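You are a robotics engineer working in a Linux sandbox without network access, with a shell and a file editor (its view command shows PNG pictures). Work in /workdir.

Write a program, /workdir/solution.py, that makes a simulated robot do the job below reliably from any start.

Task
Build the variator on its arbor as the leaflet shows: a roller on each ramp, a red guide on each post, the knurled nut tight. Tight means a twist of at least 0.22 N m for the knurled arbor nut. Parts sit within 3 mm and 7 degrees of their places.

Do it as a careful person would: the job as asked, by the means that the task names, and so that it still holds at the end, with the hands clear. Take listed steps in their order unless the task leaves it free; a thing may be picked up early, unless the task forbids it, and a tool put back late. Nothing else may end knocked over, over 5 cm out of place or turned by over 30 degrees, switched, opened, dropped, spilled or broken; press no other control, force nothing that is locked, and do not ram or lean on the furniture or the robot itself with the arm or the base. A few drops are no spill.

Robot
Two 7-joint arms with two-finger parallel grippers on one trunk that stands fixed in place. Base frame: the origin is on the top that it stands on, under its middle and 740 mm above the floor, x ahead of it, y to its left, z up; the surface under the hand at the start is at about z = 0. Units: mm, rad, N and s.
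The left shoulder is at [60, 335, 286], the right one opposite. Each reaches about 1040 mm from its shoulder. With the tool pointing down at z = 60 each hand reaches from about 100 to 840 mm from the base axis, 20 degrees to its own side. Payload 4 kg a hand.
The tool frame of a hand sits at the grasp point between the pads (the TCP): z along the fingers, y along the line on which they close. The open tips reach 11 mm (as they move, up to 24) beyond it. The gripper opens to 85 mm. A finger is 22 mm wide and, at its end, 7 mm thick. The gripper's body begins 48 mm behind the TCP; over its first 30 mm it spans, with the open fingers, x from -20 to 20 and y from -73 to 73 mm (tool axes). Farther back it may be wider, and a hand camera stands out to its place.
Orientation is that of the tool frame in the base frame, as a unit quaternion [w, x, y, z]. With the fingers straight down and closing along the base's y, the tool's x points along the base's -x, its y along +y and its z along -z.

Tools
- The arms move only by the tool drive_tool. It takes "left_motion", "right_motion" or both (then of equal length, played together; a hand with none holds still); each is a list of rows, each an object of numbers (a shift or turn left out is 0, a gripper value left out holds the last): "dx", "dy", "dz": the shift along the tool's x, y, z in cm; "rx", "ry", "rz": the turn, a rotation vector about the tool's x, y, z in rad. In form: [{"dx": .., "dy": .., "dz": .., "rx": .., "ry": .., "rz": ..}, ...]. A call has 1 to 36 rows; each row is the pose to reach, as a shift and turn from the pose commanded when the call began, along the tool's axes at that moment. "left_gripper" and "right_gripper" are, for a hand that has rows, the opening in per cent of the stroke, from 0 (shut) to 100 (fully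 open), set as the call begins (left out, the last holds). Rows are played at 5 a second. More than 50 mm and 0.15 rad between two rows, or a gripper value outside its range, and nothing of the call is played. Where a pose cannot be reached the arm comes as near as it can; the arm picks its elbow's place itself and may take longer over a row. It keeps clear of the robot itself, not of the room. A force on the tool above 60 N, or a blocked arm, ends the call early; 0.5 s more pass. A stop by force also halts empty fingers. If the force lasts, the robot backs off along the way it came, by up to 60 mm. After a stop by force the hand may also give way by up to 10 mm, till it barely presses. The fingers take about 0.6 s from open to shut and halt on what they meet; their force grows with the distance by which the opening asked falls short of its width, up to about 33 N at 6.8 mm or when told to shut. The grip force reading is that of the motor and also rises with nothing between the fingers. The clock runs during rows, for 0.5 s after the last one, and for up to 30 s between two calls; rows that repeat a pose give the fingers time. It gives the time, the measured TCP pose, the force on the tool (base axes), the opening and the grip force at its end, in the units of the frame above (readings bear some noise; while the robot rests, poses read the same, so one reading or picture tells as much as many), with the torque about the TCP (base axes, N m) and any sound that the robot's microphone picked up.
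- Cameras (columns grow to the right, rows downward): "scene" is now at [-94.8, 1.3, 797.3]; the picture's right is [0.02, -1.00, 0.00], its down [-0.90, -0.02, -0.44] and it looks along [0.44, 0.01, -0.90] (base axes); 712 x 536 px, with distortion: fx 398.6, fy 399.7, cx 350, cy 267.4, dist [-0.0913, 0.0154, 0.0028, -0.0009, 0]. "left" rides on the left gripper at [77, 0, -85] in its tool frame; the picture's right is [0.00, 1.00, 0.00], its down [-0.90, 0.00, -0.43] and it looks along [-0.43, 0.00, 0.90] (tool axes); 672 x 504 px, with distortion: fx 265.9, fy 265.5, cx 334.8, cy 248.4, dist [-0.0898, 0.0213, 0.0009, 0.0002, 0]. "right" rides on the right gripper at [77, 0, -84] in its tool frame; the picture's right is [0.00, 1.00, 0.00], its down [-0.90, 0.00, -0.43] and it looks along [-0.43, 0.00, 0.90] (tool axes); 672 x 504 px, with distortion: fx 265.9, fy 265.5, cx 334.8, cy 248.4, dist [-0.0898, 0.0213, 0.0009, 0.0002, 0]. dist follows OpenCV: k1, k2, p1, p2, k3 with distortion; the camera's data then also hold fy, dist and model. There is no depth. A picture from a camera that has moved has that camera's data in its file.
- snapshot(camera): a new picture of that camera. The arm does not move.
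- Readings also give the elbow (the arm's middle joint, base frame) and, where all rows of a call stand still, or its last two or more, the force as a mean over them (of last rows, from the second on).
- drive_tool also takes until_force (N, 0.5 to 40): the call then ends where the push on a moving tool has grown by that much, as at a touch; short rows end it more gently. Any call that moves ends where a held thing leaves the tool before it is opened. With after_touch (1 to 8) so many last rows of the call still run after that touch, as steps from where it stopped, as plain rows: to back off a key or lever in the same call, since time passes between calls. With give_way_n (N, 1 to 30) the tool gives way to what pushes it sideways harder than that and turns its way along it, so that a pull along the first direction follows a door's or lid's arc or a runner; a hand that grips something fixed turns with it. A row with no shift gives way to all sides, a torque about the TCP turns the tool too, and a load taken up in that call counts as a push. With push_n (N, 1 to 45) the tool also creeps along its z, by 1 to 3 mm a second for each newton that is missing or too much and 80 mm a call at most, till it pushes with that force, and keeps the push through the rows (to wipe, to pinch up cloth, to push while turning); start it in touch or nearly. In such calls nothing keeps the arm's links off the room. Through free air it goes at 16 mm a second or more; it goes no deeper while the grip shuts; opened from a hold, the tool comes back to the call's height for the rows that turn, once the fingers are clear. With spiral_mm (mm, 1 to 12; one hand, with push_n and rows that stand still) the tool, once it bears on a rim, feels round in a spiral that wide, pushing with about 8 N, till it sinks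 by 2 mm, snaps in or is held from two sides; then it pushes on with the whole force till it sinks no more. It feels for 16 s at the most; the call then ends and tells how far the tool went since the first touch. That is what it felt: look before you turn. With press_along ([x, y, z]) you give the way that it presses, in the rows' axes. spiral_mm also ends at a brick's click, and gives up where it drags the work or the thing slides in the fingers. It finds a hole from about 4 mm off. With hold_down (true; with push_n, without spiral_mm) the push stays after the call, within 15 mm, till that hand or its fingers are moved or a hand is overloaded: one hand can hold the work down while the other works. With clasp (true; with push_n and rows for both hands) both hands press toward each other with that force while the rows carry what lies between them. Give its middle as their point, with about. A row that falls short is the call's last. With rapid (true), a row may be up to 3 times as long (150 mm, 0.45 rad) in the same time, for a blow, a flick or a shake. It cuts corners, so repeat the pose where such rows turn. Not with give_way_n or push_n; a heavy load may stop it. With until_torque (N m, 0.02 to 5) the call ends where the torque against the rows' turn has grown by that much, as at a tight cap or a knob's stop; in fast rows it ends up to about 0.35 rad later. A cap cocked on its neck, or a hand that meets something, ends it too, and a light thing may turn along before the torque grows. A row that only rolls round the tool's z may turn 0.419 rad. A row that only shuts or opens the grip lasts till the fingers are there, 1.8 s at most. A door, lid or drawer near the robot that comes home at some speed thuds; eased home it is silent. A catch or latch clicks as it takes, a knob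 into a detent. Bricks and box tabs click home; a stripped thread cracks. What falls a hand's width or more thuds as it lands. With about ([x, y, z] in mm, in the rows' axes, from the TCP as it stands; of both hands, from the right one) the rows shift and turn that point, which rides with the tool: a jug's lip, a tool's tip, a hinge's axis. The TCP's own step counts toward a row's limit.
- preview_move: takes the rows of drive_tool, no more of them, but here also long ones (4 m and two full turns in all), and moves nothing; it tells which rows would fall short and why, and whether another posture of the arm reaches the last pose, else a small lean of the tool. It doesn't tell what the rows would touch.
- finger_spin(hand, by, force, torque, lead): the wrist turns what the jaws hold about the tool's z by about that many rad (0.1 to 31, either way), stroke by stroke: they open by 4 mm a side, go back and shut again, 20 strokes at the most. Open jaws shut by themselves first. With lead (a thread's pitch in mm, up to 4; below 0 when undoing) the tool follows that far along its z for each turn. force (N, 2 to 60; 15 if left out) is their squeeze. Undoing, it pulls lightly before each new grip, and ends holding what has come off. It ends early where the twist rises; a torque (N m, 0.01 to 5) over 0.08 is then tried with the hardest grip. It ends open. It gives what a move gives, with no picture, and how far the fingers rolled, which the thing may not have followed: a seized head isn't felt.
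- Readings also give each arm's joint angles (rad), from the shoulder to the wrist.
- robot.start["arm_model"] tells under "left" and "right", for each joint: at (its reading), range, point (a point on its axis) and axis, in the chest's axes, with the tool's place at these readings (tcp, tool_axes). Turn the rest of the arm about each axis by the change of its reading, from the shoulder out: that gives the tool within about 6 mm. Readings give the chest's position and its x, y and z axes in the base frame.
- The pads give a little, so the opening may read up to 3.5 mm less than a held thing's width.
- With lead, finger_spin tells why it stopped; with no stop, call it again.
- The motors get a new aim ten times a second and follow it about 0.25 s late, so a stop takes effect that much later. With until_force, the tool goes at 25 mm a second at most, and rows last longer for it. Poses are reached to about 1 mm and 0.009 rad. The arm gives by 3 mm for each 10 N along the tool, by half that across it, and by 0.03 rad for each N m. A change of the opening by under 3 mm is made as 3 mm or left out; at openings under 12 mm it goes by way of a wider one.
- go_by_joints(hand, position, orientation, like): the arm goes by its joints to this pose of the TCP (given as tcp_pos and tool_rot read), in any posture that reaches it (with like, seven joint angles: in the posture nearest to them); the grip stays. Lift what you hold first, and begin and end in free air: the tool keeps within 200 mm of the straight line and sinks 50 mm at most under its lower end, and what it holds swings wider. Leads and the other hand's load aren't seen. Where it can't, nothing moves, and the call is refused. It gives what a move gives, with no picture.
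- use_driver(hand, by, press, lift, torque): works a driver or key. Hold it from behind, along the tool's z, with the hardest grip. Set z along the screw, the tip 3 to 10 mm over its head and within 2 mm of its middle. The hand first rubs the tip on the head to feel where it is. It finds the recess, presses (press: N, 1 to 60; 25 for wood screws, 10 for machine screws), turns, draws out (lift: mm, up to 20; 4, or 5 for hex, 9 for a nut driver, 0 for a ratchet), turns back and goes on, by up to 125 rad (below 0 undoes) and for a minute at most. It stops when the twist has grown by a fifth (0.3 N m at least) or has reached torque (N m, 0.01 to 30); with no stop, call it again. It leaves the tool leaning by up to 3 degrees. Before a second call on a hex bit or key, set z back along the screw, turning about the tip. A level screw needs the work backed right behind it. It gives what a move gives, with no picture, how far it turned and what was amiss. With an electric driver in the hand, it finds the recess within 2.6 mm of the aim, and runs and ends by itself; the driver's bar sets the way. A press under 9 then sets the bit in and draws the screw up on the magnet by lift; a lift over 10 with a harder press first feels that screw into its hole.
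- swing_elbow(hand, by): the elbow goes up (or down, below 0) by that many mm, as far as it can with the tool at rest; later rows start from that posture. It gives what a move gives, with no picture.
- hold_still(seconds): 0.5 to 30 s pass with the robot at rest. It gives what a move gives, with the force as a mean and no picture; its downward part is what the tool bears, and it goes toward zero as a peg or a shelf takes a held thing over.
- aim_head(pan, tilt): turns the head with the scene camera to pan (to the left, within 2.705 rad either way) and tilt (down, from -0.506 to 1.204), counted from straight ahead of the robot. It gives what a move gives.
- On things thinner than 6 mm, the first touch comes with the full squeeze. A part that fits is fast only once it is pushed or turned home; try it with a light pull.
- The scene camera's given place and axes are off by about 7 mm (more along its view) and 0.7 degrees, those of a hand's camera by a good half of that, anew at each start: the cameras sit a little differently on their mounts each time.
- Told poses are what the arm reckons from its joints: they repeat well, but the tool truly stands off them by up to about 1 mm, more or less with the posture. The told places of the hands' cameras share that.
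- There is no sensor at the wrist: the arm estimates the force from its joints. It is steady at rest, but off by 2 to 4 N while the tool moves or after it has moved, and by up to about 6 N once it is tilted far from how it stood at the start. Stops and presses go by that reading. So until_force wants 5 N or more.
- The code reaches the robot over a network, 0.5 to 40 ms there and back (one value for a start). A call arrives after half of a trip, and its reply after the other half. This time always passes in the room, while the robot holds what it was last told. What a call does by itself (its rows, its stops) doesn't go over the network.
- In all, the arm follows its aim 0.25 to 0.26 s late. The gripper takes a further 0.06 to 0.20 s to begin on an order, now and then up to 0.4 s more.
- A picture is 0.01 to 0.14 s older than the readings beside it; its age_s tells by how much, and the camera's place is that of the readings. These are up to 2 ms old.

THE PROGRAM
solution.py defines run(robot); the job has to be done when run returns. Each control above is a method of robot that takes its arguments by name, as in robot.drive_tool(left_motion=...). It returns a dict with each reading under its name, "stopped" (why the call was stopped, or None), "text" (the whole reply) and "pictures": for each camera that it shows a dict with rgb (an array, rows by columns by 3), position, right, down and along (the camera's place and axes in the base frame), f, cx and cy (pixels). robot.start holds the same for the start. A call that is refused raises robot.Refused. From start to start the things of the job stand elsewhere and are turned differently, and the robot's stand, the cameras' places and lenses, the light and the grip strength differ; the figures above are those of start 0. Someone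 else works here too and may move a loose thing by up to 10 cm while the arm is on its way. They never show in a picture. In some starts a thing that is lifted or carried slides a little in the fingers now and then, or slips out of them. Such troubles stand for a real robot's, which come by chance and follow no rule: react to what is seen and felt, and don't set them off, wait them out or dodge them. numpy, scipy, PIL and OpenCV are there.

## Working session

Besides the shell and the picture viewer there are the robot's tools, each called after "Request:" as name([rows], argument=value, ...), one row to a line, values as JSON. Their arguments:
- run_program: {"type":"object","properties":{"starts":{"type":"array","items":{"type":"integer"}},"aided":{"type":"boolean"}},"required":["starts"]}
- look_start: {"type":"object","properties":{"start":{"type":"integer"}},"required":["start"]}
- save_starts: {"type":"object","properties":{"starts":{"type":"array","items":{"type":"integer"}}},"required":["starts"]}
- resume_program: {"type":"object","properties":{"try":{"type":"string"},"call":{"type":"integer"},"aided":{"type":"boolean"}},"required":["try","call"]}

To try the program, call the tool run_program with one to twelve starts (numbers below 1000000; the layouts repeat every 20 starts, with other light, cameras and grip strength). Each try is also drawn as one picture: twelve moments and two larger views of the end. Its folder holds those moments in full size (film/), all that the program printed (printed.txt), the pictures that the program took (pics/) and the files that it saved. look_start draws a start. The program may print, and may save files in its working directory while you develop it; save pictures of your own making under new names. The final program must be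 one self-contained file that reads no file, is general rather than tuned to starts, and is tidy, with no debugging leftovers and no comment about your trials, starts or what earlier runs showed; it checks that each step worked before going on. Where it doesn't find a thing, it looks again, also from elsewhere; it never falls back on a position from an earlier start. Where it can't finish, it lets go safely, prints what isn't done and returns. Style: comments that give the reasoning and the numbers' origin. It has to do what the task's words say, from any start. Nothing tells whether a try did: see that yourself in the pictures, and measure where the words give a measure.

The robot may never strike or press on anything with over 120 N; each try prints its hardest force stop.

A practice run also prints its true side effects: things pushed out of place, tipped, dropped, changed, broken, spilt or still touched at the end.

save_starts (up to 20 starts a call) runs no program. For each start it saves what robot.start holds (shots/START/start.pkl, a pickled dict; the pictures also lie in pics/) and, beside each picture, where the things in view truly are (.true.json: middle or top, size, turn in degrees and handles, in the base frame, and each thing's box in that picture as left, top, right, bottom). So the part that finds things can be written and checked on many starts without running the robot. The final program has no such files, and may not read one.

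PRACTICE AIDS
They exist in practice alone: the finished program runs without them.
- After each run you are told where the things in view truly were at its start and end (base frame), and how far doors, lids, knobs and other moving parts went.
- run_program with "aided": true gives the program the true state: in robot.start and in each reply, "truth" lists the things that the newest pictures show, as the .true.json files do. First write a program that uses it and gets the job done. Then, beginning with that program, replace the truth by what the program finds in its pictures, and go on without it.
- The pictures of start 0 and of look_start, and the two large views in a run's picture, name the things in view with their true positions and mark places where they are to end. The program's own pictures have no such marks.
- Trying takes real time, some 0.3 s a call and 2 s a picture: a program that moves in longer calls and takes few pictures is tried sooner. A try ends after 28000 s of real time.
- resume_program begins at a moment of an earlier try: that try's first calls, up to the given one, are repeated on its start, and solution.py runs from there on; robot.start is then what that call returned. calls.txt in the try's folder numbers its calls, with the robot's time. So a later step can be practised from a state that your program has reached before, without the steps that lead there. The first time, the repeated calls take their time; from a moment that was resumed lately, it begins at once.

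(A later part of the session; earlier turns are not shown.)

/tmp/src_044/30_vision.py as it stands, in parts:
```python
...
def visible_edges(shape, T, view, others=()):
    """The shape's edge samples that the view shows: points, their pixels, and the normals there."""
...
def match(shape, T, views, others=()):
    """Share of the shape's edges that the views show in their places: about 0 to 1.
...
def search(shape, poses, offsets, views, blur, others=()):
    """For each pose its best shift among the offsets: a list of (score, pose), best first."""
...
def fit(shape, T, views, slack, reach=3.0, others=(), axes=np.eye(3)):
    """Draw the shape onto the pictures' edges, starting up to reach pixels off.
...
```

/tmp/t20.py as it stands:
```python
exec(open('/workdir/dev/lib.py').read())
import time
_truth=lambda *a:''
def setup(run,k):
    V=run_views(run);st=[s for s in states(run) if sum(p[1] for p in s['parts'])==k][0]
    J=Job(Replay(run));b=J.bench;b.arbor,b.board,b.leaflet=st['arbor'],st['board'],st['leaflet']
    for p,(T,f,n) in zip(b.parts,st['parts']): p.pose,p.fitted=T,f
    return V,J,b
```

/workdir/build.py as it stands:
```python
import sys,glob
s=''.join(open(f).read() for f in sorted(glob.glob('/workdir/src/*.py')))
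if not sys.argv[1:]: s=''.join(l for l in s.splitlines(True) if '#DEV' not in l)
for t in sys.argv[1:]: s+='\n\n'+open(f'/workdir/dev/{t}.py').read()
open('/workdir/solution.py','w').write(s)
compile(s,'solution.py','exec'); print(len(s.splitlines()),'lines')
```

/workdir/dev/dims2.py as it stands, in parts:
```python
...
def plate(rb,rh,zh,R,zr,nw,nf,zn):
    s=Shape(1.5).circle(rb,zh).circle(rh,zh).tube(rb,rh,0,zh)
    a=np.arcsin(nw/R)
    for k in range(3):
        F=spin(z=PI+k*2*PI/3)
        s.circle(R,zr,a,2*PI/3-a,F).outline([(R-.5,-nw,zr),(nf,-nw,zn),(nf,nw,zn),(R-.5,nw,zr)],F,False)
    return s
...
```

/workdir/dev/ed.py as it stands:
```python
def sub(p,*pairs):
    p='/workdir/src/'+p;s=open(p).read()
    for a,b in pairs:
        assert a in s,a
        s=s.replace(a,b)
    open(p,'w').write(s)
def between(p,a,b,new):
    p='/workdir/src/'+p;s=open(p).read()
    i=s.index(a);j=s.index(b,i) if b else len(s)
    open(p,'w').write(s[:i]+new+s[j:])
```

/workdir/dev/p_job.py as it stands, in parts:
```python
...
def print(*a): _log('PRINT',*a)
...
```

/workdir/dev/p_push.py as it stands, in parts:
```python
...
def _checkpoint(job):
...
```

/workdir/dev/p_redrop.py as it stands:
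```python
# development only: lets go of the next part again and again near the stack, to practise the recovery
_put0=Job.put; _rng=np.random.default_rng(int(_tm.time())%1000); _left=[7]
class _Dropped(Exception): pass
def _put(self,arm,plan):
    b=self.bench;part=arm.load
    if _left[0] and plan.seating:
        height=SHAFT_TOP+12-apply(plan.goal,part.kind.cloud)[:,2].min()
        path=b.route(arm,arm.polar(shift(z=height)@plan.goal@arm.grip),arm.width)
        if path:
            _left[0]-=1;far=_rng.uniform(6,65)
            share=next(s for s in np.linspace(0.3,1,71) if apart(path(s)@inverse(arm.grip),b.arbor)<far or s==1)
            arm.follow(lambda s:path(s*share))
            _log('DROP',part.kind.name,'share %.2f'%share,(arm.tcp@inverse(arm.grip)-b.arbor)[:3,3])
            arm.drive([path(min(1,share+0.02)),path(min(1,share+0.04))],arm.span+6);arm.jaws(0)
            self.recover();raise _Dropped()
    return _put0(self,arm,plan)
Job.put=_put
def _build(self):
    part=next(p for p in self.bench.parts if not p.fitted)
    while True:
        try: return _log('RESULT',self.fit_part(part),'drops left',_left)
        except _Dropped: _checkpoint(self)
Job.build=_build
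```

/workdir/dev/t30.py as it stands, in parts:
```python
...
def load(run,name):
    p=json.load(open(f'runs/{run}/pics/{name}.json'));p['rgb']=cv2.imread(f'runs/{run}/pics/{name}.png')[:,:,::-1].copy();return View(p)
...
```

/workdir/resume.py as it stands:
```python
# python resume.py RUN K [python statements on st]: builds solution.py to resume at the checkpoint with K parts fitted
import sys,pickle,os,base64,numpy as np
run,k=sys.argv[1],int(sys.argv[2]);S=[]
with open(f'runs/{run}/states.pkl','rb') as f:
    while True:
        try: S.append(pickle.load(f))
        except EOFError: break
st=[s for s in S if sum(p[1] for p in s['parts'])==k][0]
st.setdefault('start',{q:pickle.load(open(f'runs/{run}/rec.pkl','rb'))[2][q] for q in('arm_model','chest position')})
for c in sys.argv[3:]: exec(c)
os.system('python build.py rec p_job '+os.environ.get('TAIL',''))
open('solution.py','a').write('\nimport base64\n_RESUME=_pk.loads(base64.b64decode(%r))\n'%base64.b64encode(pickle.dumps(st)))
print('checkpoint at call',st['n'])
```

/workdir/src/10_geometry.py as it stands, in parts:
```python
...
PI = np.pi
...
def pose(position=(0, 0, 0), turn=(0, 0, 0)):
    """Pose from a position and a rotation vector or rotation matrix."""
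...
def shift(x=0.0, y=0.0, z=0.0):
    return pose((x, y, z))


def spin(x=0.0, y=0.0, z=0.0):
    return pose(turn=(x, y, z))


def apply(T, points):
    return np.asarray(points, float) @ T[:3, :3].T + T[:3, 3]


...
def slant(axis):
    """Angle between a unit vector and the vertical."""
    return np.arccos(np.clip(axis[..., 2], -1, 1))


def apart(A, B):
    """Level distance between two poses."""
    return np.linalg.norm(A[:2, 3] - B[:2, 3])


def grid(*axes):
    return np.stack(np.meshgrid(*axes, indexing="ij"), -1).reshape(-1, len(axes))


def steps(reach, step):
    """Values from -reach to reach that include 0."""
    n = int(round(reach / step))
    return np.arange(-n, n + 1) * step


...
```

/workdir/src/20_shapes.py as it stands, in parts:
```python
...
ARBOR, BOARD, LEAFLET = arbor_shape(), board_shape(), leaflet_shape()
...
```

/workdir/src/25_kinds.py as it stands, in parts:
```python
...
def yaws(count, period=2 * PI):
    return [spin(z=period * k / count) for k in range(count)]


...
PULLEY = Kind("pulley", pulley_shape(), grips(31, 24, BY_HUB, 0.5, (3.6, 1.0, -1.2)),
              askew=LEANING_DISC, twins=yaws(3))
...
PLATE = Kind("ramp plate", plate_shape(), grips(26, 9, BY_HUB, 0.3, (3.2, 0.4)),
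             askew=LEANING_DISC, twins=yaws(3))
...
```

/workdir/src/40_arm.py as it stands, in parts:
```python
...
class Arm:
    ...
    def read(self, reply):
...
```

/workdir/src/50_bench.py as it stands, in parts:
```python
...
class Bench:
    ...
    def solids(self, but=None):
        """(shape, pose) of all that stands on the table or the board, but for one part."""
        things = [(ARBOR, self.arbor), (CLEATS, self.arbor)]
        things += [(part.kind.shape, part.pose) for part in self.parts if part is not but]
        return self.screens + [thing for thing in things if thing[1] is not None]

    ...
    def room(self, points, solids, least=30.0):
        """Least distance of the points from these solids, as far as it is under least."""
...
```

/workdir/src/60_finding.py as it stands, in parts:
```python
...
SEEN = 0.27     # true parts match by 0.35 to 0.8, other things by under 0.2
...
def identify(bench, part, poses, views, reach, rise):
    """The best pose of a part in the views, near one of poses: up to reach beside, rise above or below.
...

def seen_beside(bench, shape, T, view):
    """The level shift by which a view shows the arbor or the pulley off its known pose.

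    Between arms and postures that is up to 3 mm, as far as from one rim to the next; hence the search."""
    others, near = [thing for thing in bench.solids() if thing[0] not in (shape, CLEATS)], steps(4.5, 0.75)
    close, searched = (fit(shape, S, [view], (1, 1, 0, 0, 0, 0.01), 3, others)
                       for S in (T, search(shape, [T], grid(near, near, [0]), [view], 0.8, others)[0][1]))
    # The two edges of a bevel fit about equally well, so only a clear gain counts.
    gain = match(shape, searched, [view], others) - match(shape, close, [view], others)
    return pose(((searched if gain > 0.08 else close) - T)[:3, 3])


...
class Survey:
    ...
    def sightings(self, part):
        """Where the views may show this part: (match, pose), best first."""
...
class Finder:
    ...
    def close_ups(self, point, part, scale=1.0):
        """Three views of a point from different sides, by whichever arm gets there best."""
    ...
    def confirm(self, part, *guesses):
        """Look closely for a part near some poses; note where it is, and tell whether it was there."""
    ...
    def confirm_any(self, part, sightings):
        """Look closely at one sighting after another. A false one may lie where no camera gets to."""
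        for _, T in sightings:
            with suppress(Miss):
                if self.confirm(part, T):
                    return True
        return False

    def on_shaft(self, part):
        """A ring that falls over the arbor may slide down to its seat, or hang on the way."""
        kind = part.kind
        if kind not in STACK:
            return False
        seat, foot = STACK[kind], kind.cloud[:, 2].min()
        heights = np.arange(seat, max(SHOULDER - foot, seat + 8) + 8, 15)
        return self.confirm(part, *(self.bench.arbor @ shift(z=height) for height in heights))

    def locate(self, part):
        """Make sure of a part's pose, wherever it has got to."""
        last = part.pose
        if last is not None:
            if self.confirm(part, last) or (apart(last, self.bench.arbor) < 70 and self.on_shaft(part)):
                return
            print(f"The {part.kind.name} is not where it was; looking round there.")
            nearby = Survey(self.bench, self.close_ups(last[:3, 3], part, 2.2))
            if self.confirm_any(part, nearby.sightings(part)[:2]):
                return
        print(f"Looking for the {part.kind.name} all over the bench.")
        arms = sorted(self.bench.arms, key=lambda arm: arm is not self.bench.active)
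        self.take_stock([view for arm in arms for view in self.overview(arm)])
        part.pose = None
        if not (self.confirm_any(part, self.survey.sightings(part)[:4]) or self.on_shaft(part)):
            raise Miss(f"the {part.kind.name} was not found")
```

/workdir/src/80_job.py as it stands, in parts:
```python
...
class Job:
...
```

View /workdir/pics/a.png

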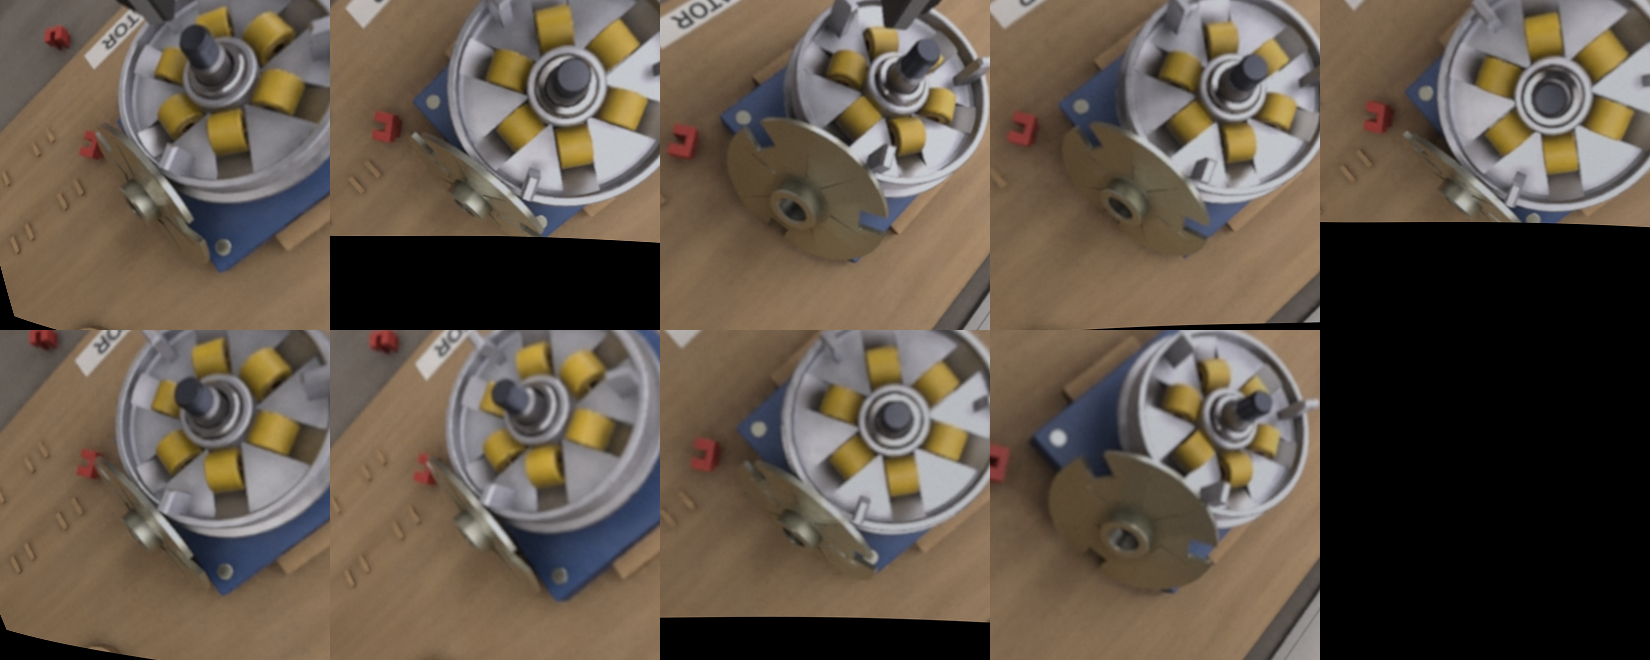

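```bash
cd /workdir && python - <<'E'
exec(open('/workdir/dev/ed.py').read())
sub('60_finding.py',('''def seen_beside(''','''def propped(bench, part, views):
    """Where the views may show a disc that has fallen onto the stack and leans on it: (match, pose), best first."""
    kind, others, found = part.kind, bench.solids(part), []
    offsets = grid(*[steps(12, 4)] * 3)
    for out, lean in grid(np.arange(20, 120, 22), np.arange(0.15, 1.5, 0.25)):
        # The stack is about round, so the height at which the disc comes to bear is found on one side only.
        T, gap = shift(out, 0, 170) @ spin(y=lean) @ pose(-kind.middle), 0
        while (gap := bench.room(apply(bench.arbor @ T, kind.cloud), bench.floors + others)) > 2:
            T = shift(z=-gap) @ T
        for side in yaws(20):
            poses = [bench.arbor @ side @ shift(out - 5) @ spin(z=skew) @ shift(-out) @ T for skew in steps(0.3, 0.3)]
            found += search(kind.shape, poses, offsets, views, 2.0)[:1]
    found = [identify(bench, part, [T @ yaw for yaw in yaws(12, 2 * PI / 3)], views, 5, 5)
             for _, T in sorted(found, key=lambda result: -result[0])[:12]]
    return sorted((result for result in found if result[0] > 0.6 * SEEN), key=lambda result: -result[0])


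def seen_beside('''))
sub('60_finding.py',("T, gap = shift(out, 0, 170) @ spin(y=lean) @ pose(-kind.middle), 0","T = shift(out, 0, 170) @ spin(y=lean) @ pose(-kind.middle)"))
E
cat > /tmp/t63.py <<'E'
exec(open('/tmp/t20.py').read())
def records(run,stop=135):
    out=[]
    with open(f'{run}/rec.pkl','rb') as f:
        while len(out)<stop:
            try: out.append(pickle.load(f))
            except EOFError: break
    return out
V,J,b=setup('runs/052_start210',9);plate=b.parts[9];plate.pose=None
for ns in [(123,126,129),(105,108,111)]:
    t=time.process_time()
    for s,T in propped(b,plate,[V[n] for n in ns]): print('%.2f'%s,apply(T,PLATE.middle),'%.0f'%np.degrees(slant(T[:3,2])))
    print(time.process_time()-t)
E
python /tmp/t63.py
```

```text
0.24 [317.67  86.22  75.65] 67
0.21 [317.08  86.74  74.38] 67
0.20 [322.34 100.21  82.37] 67
17.756110403
0.29 [257.7  119.87  55.67] 67
0.28 [263.12  66.09  62.96] 67
0.23 [248.45  70.43  61.53] 53
18.332315339999997
```

```bash
cd /workdir && sed -i '/^for ns/,$d' /tmp/t63.py && cat > /tmp/t64.py <<'E'
exec(open('/tmp/t63.py').read())
print(b.arbor[:3,3])
views=[V[n] for n in (123,126,129)];kind=PLATE;others=b.solids(plate)
P=[shift(372,14,55)@spin(z=a)@spin(y=1.117)@pose(-PLATE.middle)@y for a in np.arange(-1.9,-1,.1) for y in yaws(12,2*PI/3)]
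s,T=search(kind.shape,P,grid(*[steps(4,2)]*3),views,1.5)[0];T=fit(kind.shape,T,views,(2,2,2,.1,.1,.1));print(s,apply(T,kind.middle),T[:3,2],match(kind.shape,T,views,others),b.room(apply(T,kind.cloud),b.floors+others))
print(identify(b,plate,[T],views,5,5)[0],[ '%.2f'%search(kind.shape,[T@y],grid(*[steps(12,4)]*3),views,2.0)[0][0] for y in yaws(6,2*PI/3)])
found=[];offsets=grid(*[steps(12,4)]*3)
for out, lean in grid(np.arange(20, 120, 22), np.arange(0.15, 1.5, 0.25)):
    S = shift(out, 0, 170) @ spin(y=lean) @ pose(-kind.middle)
    while (gap := b.room(apply(b.arbor @ S, kind.cloud), b.floors + others)) > 2: S = shift(z=-gap) @ S
    print('%d/%.2f:%d'%(out,lean,apply(S,kind.middle)[2]),end=' ')
    for side in yaws(20):
        found += search(kind.shape, [b.arbor @ side @ shift(out - 5) @ spin(z=skew) @ shift(-out) @ S for skew in steps(0.3, 0.3)], offsets, views, 2.0)[:1]
print()
for s,S in sorted(found,key=lambda r:-r[0])[:14]: print('%.2f'%s,apply(S,kind.middle),S[:3,2])
E
python /tmp/t64.py
```

```text
[363.12  83.67   0.  ]
0.3695850441337926 [372.57  12.85  54.3 ] [ 0.14 -0.89  0.43] 0.4378141675720567 -1.0492548606003709
0.43686295635250505 ['0.34', '0.27', '0.26', '0.26', '0.26', '0.29']
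20/0.15:117 20/0.40:115 20/0.65:114 20/0.90:124 20/1.15:125 20/1.40:131 42/0.15:113 42/0.40:104 42/0.65:100 42/0.90:106 42/1.15:120 42/1.40:130 64/0.15:89 64/0.40:85 64/0.65:82 64/0.90:78 64/1.15:70 64/1.40:68 86/0.15:85 86/0.40:76 86/0.65:65 86/0.90:53 86/1.15:56 86/1.40:57 108/0.15:21 108/0.40:28 108/0.65:37 108/0.90:51 108/1.15:56 108/1.40:57 
0.47 [340.71 119.6   56.89] [-0.57  0.8   0.17]
0.47 [315.11  94.22  64.89] [-0.8   0.57  0.17]
0.45 [359.45 130.67  70.39] [-0.26  0.87  0.41]
0.45 [357.21 131.89  66.39] [-0.28  0.87  0.41]
0.45 [345.21 127.89  56.89] [-0.56  0.81  0.17]
0.44 [316.12  88.01  56.89] [-0.94  0.3   0.17]
0.44 [327.58 110.62  56.89] [-0.59  0.79  0.17]
0.44 [340.71 123.6   74.39] [-0.53  0.74  0.41]
0.42 [359.45 130.67  56.89] [-0.29  0.94  0.17]
0.42 [323.58 106.62  74.39] [-0.74  0.54  0.41]
0.41 [315.11  90.22  70.39] [-0.87  0.29  0.41]
0.39 [316.12  92.01  70.39] [-0.87  0.27  0.41]
0.39 [327.88 137.47  44.02] [-0.29  0.87  0.41]
0.39 [248.12  72.26  68.02] [-0.91  0.01  0.41]
```

```bash
cd /workdir && python - <<'E'
exec(open('/workdir/dev/ed.py').read())
sub('60_finding.py',('''            found += search(kind.shape, poses, offsets, views, 2.0)[:1]
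''','''            S = search(kind.shape, poses, offsets, views, 2.0, stack)[0][1]
            S = fit(kind.shape, S, views, (3, 3, 3, 0.1, 0.1, 0.1), 4.0)
            found.append((match(kind.shape, S, views, stack), S))
'''),('''    offsets = grid(*[steps(12, 4)] * 3)
''','''    offsets, stack = grid(*[steps(12, 4)] * 3), [thing for thing in others if thing[0] in (ARBOR, PULLEY.shape)]
'''))
E
cat > /tmp/t64.py <<'E'
exec(open('/tmp/t63.py').read())
for ns in [eval(sys.argv[1])]:
    t=time.process_time()
    for s,T in propped(b,plate,[V[n] for n in ns]): print('%.2f'%s,apply(T,PLATE.middle),'%.0f'%np.degrees(slant(T[:3,2])))
    print(ns,time.process_time()-t)
E
python /tmp/t64.py 123,126,129 > /tmp/o1 & python /tmp/t64.py 105,108,111; wait; cat /tmp/o1
```

```text
0.32 [248.12  69.1   44.03] 39
0.29 [256.39 120.73  53.71] 67
0.28 [261.96  60.48  61.95] 67
0.27 [263.27  65.81  63.32] 67
0.23 [273.82  59.32  57.76] 48
0.23 [245.    73.42  57.02] 53
0.21 [247.42 112.64  43.23] 39
0.17 [358.72  95.01 133.5 ] 51
(105, 108, 111) 46.990769862
(123, 126, 129) 48.981774337
```

```bash
cd /workdir && python - <<'E'
exec(open('/workdir/dev/ed.py').read())
between('60_finding.py','    offsets, stack = grid','    found = [identify(bench, part, [T @ yaw','''    offsets = grid(steps(20, 2.5), steps(20, 2.5), steps(12, 4))
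    stack = [thing for thing in others if thing[0] in (ARBOR, PULLEY.shape)]
    for out, lean in grid([25, 70, 100], np.arange(0.1, 1.5, 0.14)):
        # The stack is about round, so the height at which the disc comes to bear is found on one side only.
        T = shift(out + 8, 0, 170) @ spin(y=lean) @ pose(-kind.middle)
        while (gap := bench.room(apply(bench.arbor @ T, kind.cloud), bench.floors + others)) > 2:
            T = shift(z=-gap) @ T
        for side in yaws(int(16 + 30 * np.sin(lean))):
            S = search(kind.shape, [bench.arbor @ side @ shift(-8) @ T], offsets, views, 1.5, stack)[0][1]
            S = fit(kind.shape, S, views, (3, 3, 3, 0.1, 0.1, 0.1), 4.0)
            found.append((match(kind.shape, S, views, stack), S))
    propped.all = sorted(found, key=lambda result: -result[0])  #DEV
''')
E
cat >> /tmp/t64.py <<'E'
print([(i,round(s,2),apply(T,PLATE.middle).round()) for i,(s,T) in enumerate(propped.all) if np.linalg.norm(apply(T,PLATE.middle)-(372,13,54))<8 or i in(0,12)])
E
python /tmp/t64.py 123,126,129 > /tmp/o1 & python /tmp/t64.py 105,108,111; wait; cat /tmp/o1
```

```text
0.36 [245.62  86.54  40.94] 39
0.30 [372.39  12.59  54.66] 62
0.23 [257.97  73.75  55.64] 54
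(105, 108, 111) 66.54088125300001
[(0, np.float64(0.41), array([337., 116.,  52.])), (11, np.float64(0.25), array([372.,  12.,  56.])), (12, np.float64(0.24), array([320., 102.,  59.])), (26, np.float64(0.19), array([372.,  15.,  57.])), (55, np.float64(0.15), array([373.,  13.,  58.])), (191, np.float64(0.11), array([373.,  13.,  58.])), (318, np.float64(0.08), array([371.,  17.,  57.])), (329, np.float64(0.08), array([375.,  17.,  57.])), (424, np.float64(0.06), array([374.,  17.,  53.])), (488, np.float64(0.04), array([372.,  16.,  54.]))]
(123, 126, 129) 67.029591242
[(0, np.float64(0.43), array([346., 127.,  44.])), (12, np.float64(0.27), array([368.,  82., 100.])), (23, np.float64(0.24), array([373.,  12.,  53.])), (79, np.float64(0.19), array([373.,  13.,  53.])), (102, np.float64(0.18), array([373.,  12.,  53.])), (119, np.float64(0.17), array([372.,  14.,  56.])), (120, np.float64(0.17), array([371.,  12.,  57.])), (207, np.float64(0.14), array([372.,  11.,  55.])), (244, np.float64(0.13), array([374.,  10.,  53.])), (326, np.float64(0.11), array([375.,  17.,  57.])), (568, np.float64(0.05), array([375.,  16.,  50.]))]
```

```bash
cd /workdir && python - <<'E'
exec(open('/workdir/dev/ed.py').read())
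between('60_finding.py','def propped(','def seen_beside(','''def propped(bench, part, views):
    """Where the views may show a disc that has fallen onto the stack and leans on it: (match, pose), best first."""
    def weight(T):
        # A disc that is all but hidden matches easily by chance, so the number of its edges counts too.
        shown = sum(len(visible_edges(kind.shape, T, view, stack)[0]) for view in views)
        return shown * match(kind.shape, T, views, stack) ** 2

    kind, others, found = part.kind, bench.solids(part), []
    offsets = grid(steps(20, 2.5), steps(20, 2.5), steps(12, 4))
    stack = [thing for thing in others if thing[0] in (ARBOR, PULLEY.shape)]
    for out, lean in grid([25, 70, 100], np.arange(0.1, 1.5, 0.14)):
        # The stack is about round, so the height at which the disc comes to bear is found on one side only.
        T = shift(out + 8, 0, 170) @ spin(y=lean) @ pose(-kind.middle)
        while (gap := bench.room(apply(bench.arbor @ T, kind.cloud), bench.floors + others)) > 2:
            T = shift(z=-gap) @ T
        for side in yaws(int(16 + 30 * np.sin(lean))):
            S = search(kind.shape, [bench.arbor @ side @ shift(-8) @ T], offsets, views, 1.5, stack)[0][1]
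            found.append(fit(kind.shape, S, views, (3, 3, 3, 0.1, 0.1, 0.1), 4.0))
    found = [identify(bench, part, [T @ yaw for yaw in yaws(12, 2 * PI / 3)], views, 5, 5)
             for T in sorted(found, key=weight)[-20:]]
    return sorted((result for result in found if result[0] > 0.6 * SEEN), key=lambda result: -weight(result[1]))


''')
sub('60_finding.py',('''        return self.confirm(part, *(self.bench.arbor @ shift(z=height) for height in heights))
''','''        return self.confirm(part, *(self.bench.arbor @ shift(z=height) for height in heights))

    def by_stack(self, part):
        """The pulley and the plate are so wide that they may also lie across the stack or lean on it."""
        if part.kind not in (PULLEY, PLATE):
            return False
        views = self.close_ups(apply(self.bench.arbor, (0, 0, 60)), part, 2.2)
        return self.confirm_any(part, propped(self.bench, part, views)[:2])
'''),
('''            if self.confirm_any(part, nearby.sightings(part)[:2]):
''','''            if self.confirm_any(part, nearby.sightings(part)[:2]) or (at_arbor and self.by_stack(part)):
'''),
('''            if self.confirm(part, last) or (apart(last, self.bench.arbor) < 70 and self.on_shaft(part)):
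''','''            at_arbor = apart(last, self.bench.arbor) < 70
            if self.confirm(part, last) or (at_arbor and self.on_shaft(part)):
'''),
('''[:4]) or self.on_shaft(part)):''','''[:4]) or self.on_shaft(part) or self.by_stack(part)):'''))
E
sed -i '$d' /tmp/t64.py
python /tmp/t64.py 123,126,129 > /tmp/o1 & python /tmp/t64.py 105,108,111; wait; cat /tmp/o1
python - <<'E'
s=open('/workdir/dev/p_redrop.py').read()
s=s.replace("def _build(self):","""_adv=Job.advance; _n=[0]; _t0=_tm.time()
def _advance(self,part):
    _n[0]+=1
    if _n[0]>7 or _tm.time()-_t0>1100: raise SystemError('given up')
    return _adv(self,part)
Job.advance=_advance
def _build(self):""").replace("except _Dropped: _checkpoint(self)","except _Dropped: _checkpoint(self); _n[0]=0")
open('/workdir/dev/p_redrop.py','w').write(s)
E
grep CHECKPOINT runs/052_start210/log.txt; sed -n '1p;580,586p' runs/052_start210/calls.txt; TAIL=p_redrop python resume.py 052_start210 9 "st=S[-1]"
```

```text
0.36 [245.62  86.54  40.94] 39
0.30 [372.39  12.59  54.66] 62
0.20 [472.6   83.55  54.26] 54
0.23 [257.97  73.75  55.64] 54
0.22 [271.99  78.19  53.2 ] 53
0.18 [372.25  13.34  55.32] 71
(105, 108, 111) 82.89558812
0.44 [372.6   12.8   54.24] 64
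(123, 126, 129) 85.59657181600001
[23 556s] CHECKPOINT 9 missing [] cpu 3
[101 683s] CHECKPOINT 9 missing [] cpu 55
1 0.1 s preview_move
580 679.3 s drive_tool
581 680.7 s drive_tool
582 681.8 s drive_tool
583 682.7 s drive_tool
584 682.7 s snapshot
585 683.1 s preview_move
586 684.6 s drive_tool
2373 lines
checkpoint at call 101
```

Request:
resume_program(try="052_start210", call=583, aided=true)

```text
start 210: the program ran to its end; ended at 822 s after 62 calls; force stops 0; side effects: none; picture: runs/053_start210/film.png
truly, at the start (base frame, mm): brass spacer middle [265.0, 230.0, 23.0], turned -90.0 degrees; drive boss middle [214.0, 210.0, 29.0], turned 36.0 degrees; variator pulley middle [395.0, 280.0, 33.0], turned -90.0 degrees; roller weight middle [255.0, -40.0, 21.0], turned -90.0 degrees; roller weight middle [255.0, -95.0, 21.0], turned -90.0 degrees; roller weight middle [255.0, -150.0, 21.0], turned -90.0 degrees; roller weight middle [310.0, -40.0, 21.0], turned -90.0 degrees; roller weight middle [310.0, -95.0, 21.0], turned -90.0 degrees; roller weight middle [310.0, -150.0, 21.0], turned -90.0 degrees; ramp plate middle [415.0, -80.0, 26.0], turned -90.0 degrees; slide guide middle [181.0, 14.0, 9.0], turned -38.0 degrees; slide guide middle [299.0, 0.0, 21.0], turned -143.0 degrees; slide guide middle [537.0, -217.0, 6.0], turned 31.0 degrees; arbor washer middle [435.0, -185.0, 22.0], turned -90.0 degrees; knurled arbor nut middle [179.0, 351.0, 8.0], turned 13.0 degrees; variator leaflet middle [609.0, 95.0, 133.0], turned -90.0 degrees
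truly, at the end (base frame, mm): drive boss middle [363.0, 84.0, 74.0], turned 1.0 degrees; variator pulley middle [363.0, 84.0, 78.0], turned -93.0 degrees; roller weight middle [363.0, 109.0, 77.0], turned -94.0 degrees; roller weight middle [342.0, 98.0, 77.0], turned 147.0 degrees; roller weight middle [384.0, 71.0, 77.0], turned -32.0 degrees; roller weight middle [385.0, 96.0, 77.0], turned -154.0 degrees; roller weight middle [340.0, 73.0, 77.0], turned -153.0 degrees; roller weight middle [361.0, 59.0, 77.0], turned -93.0 degrees; ramp plate middle [321.0, 7.0, 31.0], turned -15.0 degrees; slide guide middle [181.0, 14.0, 9.0], turned -38.0 degrees; slide guide middle [277.0, -29.0, 21.0], turned -90.0 degrees; slide guide middle [537.0, -217.0, 6.0], turned 31.0 degrees; arbor washer middle [436.0, -192.0, 22.0], turned -90.0 degrees; knurled arbor nut middle [179.0, 351.0, 8.0], turned 13.0 degrees; variator arbor middle [363.0, 84.0, 63.0], turned -90.0 degrees; variator parts board middle [353.0, 84.0, 13.0], turned -90.0 degrees
e "solution.py", line 2365, in _advance
    if _n[0]>7 or _tm.time()-_t0>1100: raise SystemError('given up')
                                       ^^^^^^^^^^^^^^^^^^^^^^^^^^^^^
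SystemError: given up

calls 61 real 353 s cpu 164 s
```

```bash
cd /workdir && grep -E "DROP|FOUND|PRINT|RESULT|turned over|Error|shove|plan" $(ls -d runs/* | tail -1)/log.txt | cut -c1-150
```

```text
[19 703s] PRINT The ramp plate is not where it was; looking round there.
[46 796s] FOUND ramp plate [372.    17.71  51.97] tilt 64 yaw -4.6 m 0.53 true-est [-0.82  1.5   0.45] tilt 64 yaw -132.0
[46 796s]   plan right cost 5.1 span 26 seat rise 0.0 lean 0.85 [-2.33 -0.   33.  ]
[58 818s] DROP ramp plate share 0.50 [ -9.13 -41.07 161.2 ]
    try: return _log('RESULT',self.fit_part(part),'drops left',_left)
    if _n[0]>7 or _tm.time()-_t0>1100: raise SystemError('given up')
SystemError: given up
```

```bash
cd /workdir && sed -i 's/_tm.time()-_t0>1100/_tm.process_time()>1300/' dev/p_redrop.py && TAIL=p_redrop python resume.py 052_start210 9 "st=S[-1]"
```

```text
2373 lines
checkpoint at call 101
```

Request:
resume_program(try="052_start210", call=583, aided=true)

```text
start 210: the program ran to its end; ended at 952 s after 176 calls; force stops 0; side effects: none; picture: runs/054_start210/film.png
truly, at the start (base frame, mm): brass spacer middle [265.0, 230.0, 23.0], turned -90.0 degrees; drive boss middle [214.0, 210.0, 29.0], turned 36.0 degrees; variator pulley middle [395.0, 280.0, 33.0], turned -90.0 degrees; roller weight middle [255.0, -40.0, 21.0], turned -90.0 degrees; roller weight middle [255.0, -95.0, 21.0], turned -90.0 degrees; roller weight middle [255.0, -150.0, 21.0], turned -90.0 degrees; roller weight middle [310.0, -40.0, 21.0], turned -90.0 degrees; roller weight middle [310.0, -95.0, 21.0], turned -90.0 degrees; roller weight middle [310.0, -150.0, 21.0], turned -90.0 degrees; ramp plate middle [415.0, -80.0, 26.0], turned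 -90.0 degrees; slide guide middle [181.0, 14.0, 9.0], turned -38.0 degrees; slide guide middle [299.0, 0.0, 21.0], turned -143.0 degrees; slide guide middle [537.0, -217.0, 6.0], turned 31.0 degrees; arbor washer middle [435.0, -185.0, 22.0], turned -90.0 degrees; knurled arbor nut middle [179.0, 351.0, 8.0], turned 13.0 degrees; variator leaflet middle [609.0, 95.0, 133.0], turned -90.0 degrees
truly, at the end (base frame, mm): drive boss middle [363.0, 85.0, 74.0], turned -1.0 degrees; variator pulley middle [363.0, 85.0, 78.0], turned -91.0 degrees; roller weight middle [362.0, 110.0, 77.0], turned -90.0 degrees; roller weight middle [341.0, 98.0, 77.0], turned 150.0 degrees; roller weight middle [384.0, 72.0, 77.0], turned -31.0 degrees; roller weight middle [385.0, 97.0, 77.0], turned -151.0 degrees; roller weight middle [341.0, 72.0, 77.0], turned -150.0 degrees; roller weight middle [363.0, 60.0, 77.0], turned -91.0 degrees; ramp plate middle [381.0, 18.0, 56.0], turned -136.0 degrees; slide guide middle [181.0, 14.0, 9.0], turned -38.0 degrees; slide guide middle [301.0, -6.0, 21.0], turned -143.0 degrees; slide guide middle [537.0, -217.0, 6.0], turned 31.0 degrees; arbor washer middle [436.0, -192.0, 22.0], turned -90.0 degrees; knurled arbor nut middle [179.0, 351.0, 8.0], turned 13.0 degrees; variator arbor middle [363.0, 84.0, 63.0], turned -90.0 degrees; variator parts board middle [353.0, 84.0, 13.0], turned -90.0 degrees
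ion.py", line 2365, in _advance
    if _n[0]>7 or _tm.process_time()>1300: raise SystemError('given up')
                                           ^^^^^^^^^^^^^^^^^^^^^^^^^^^^^
SystemError: given up

calls 175 real 668 s cpu 184 s
```

```bash
cd /workdir && grep -E "DROP|FOUND|PRINT|RESULT|turned over|Error|shove|plan" $(ls -d runs/* | tail -1)/log.txt | cut -c1-150
```

```text
[19 703s] PRINT The ramp plate is not where it was; looking round there.
[46 796s] FOUND ramp plate [371.85  17.92  52.21] tilt 64 yaw -4.4 m 0.51 true-est [-0.68  1.3   0.22] tilt 64 yaw -132.0
[46 796s]   plan right cost 5.2 span 26 seat rise 0.0 lean 0.86 [-2.33 -0.   33.  ]
[55 812s] PRINT the jaws shut to 0 mm on the ramp plate
[67 824s] FOUND ramp plate [377.95  22.1   53.7 ] tilt 66 yaw -5.5 m 0.56 true-est [ 0.1   0.17 -0.12] tilt 65 yaw -139.0
[67 824s]   plan right cost 7.9 span 26 seat rise 0.0 lean 0.89 [-2.33  0.   33.  ]
[74 835s] PRINT the jaws shut to 0 mm on the ramp plate
[86 846s] FOUND ramp plate [378.9   22.13  53.66] tilt 66 yaw -4.6 m 0.56 true-est [ 0.07  0.12 -0.09] tilt 65 yaw -137.0
[86 846s]   plan right cost 9.4 span 26 seat rise 0.0 lean 0.91 [-2.33 -0.   33.  ]
[93 857s] PRINT the jaws shut to 0 mm on the ramp plate
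[105 867s] FOUND ramp plate [379.47  23.35  55.13] tilt 67 yaw -3.2 m 0.47 true-est [-0.39 -0.03 -1.44] tilt 67 yaw -136.0
[105 867s]   plan right cost 6.6 span 26 seat rise 0.0 lean 0.95 [-2.33 -0.   33.  ]
[112 879s] PRINT the jaws shut to 0 mm on the ramp plate
[124 890s] FOUND ramp plate [378.9   23.45  53.44] tilt 67 yaw -3.4 m 0.57 true-est [ 0.19 -0.13  0.25] tilt 67 yaw -137.0
[124 890s]   plan left cost 11.3 span 26 seat rise 0.0 lean 0.94 [-2.33 -0.   33.  ]
[135 912s] PRINT the jaws shut to 0 mm on the ramp plate
[147 921s] FOUND ramp plate [379.32  22.48  53.  ] tilt 67 yaw -3.0 m 0.60 true-est [-0.22  0.85  0.7 ] tilt 67 yaw -136.0
[147 921s]   plan left cost 12.2 span 26 seat rise 0.0 lean 0.91 [-2.33 -0.   33.  ]
[154 930s] PRINT the jaws shut to 0 mm on the ramp plate
[166 939s] FOUND ramp plate [378.98  22.42  53.18] tilt 67 yaw -2.7 m 0.59 true-est [0.1  0.92 0.54] tilt 67 yaw -136.0
[166 939s]   plan left cost 13.9 span 26 seat rise 0.0 lean 0.95 [-2.33  0.   33.  ]
[173 948s] PRINT the jaws shut to 0 mm on the ramp plate
    try: return _log('RESULT',self.fit_part(part),'drops left',_left)
    if _n[0]>7 or _tm.process_time()>1300: raise SystemError('given up')
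SystemError: given up
```

```bash
cd /workdir; ls; wc -l src/*.py; ls runs | tail -20
```

```text
build.py
dev
pics
resume.py
resume2.py
runs
shots
solution.py
src
start0
truths.txt
   197 src/10_geometry.py
   148 src/20_shapes.py
   106 src/25_kinds.py
   199 src/30_vision.py
   190 src/40_arm.py
   245 src/50_bench.py
   392 src/60_finding.py
   274 src/70_planning.py
   512 src/80_job.py
  2263 total
044_start240
044_start241
044_start242
044_start243
044_start244
044_start245
044_start246
044_start247
044_start248
044_start249
045_start247
046_start247
047_start247
048_start247
049_start247
050_start247
051_start242
052_start210
053_start210
054_start210
```

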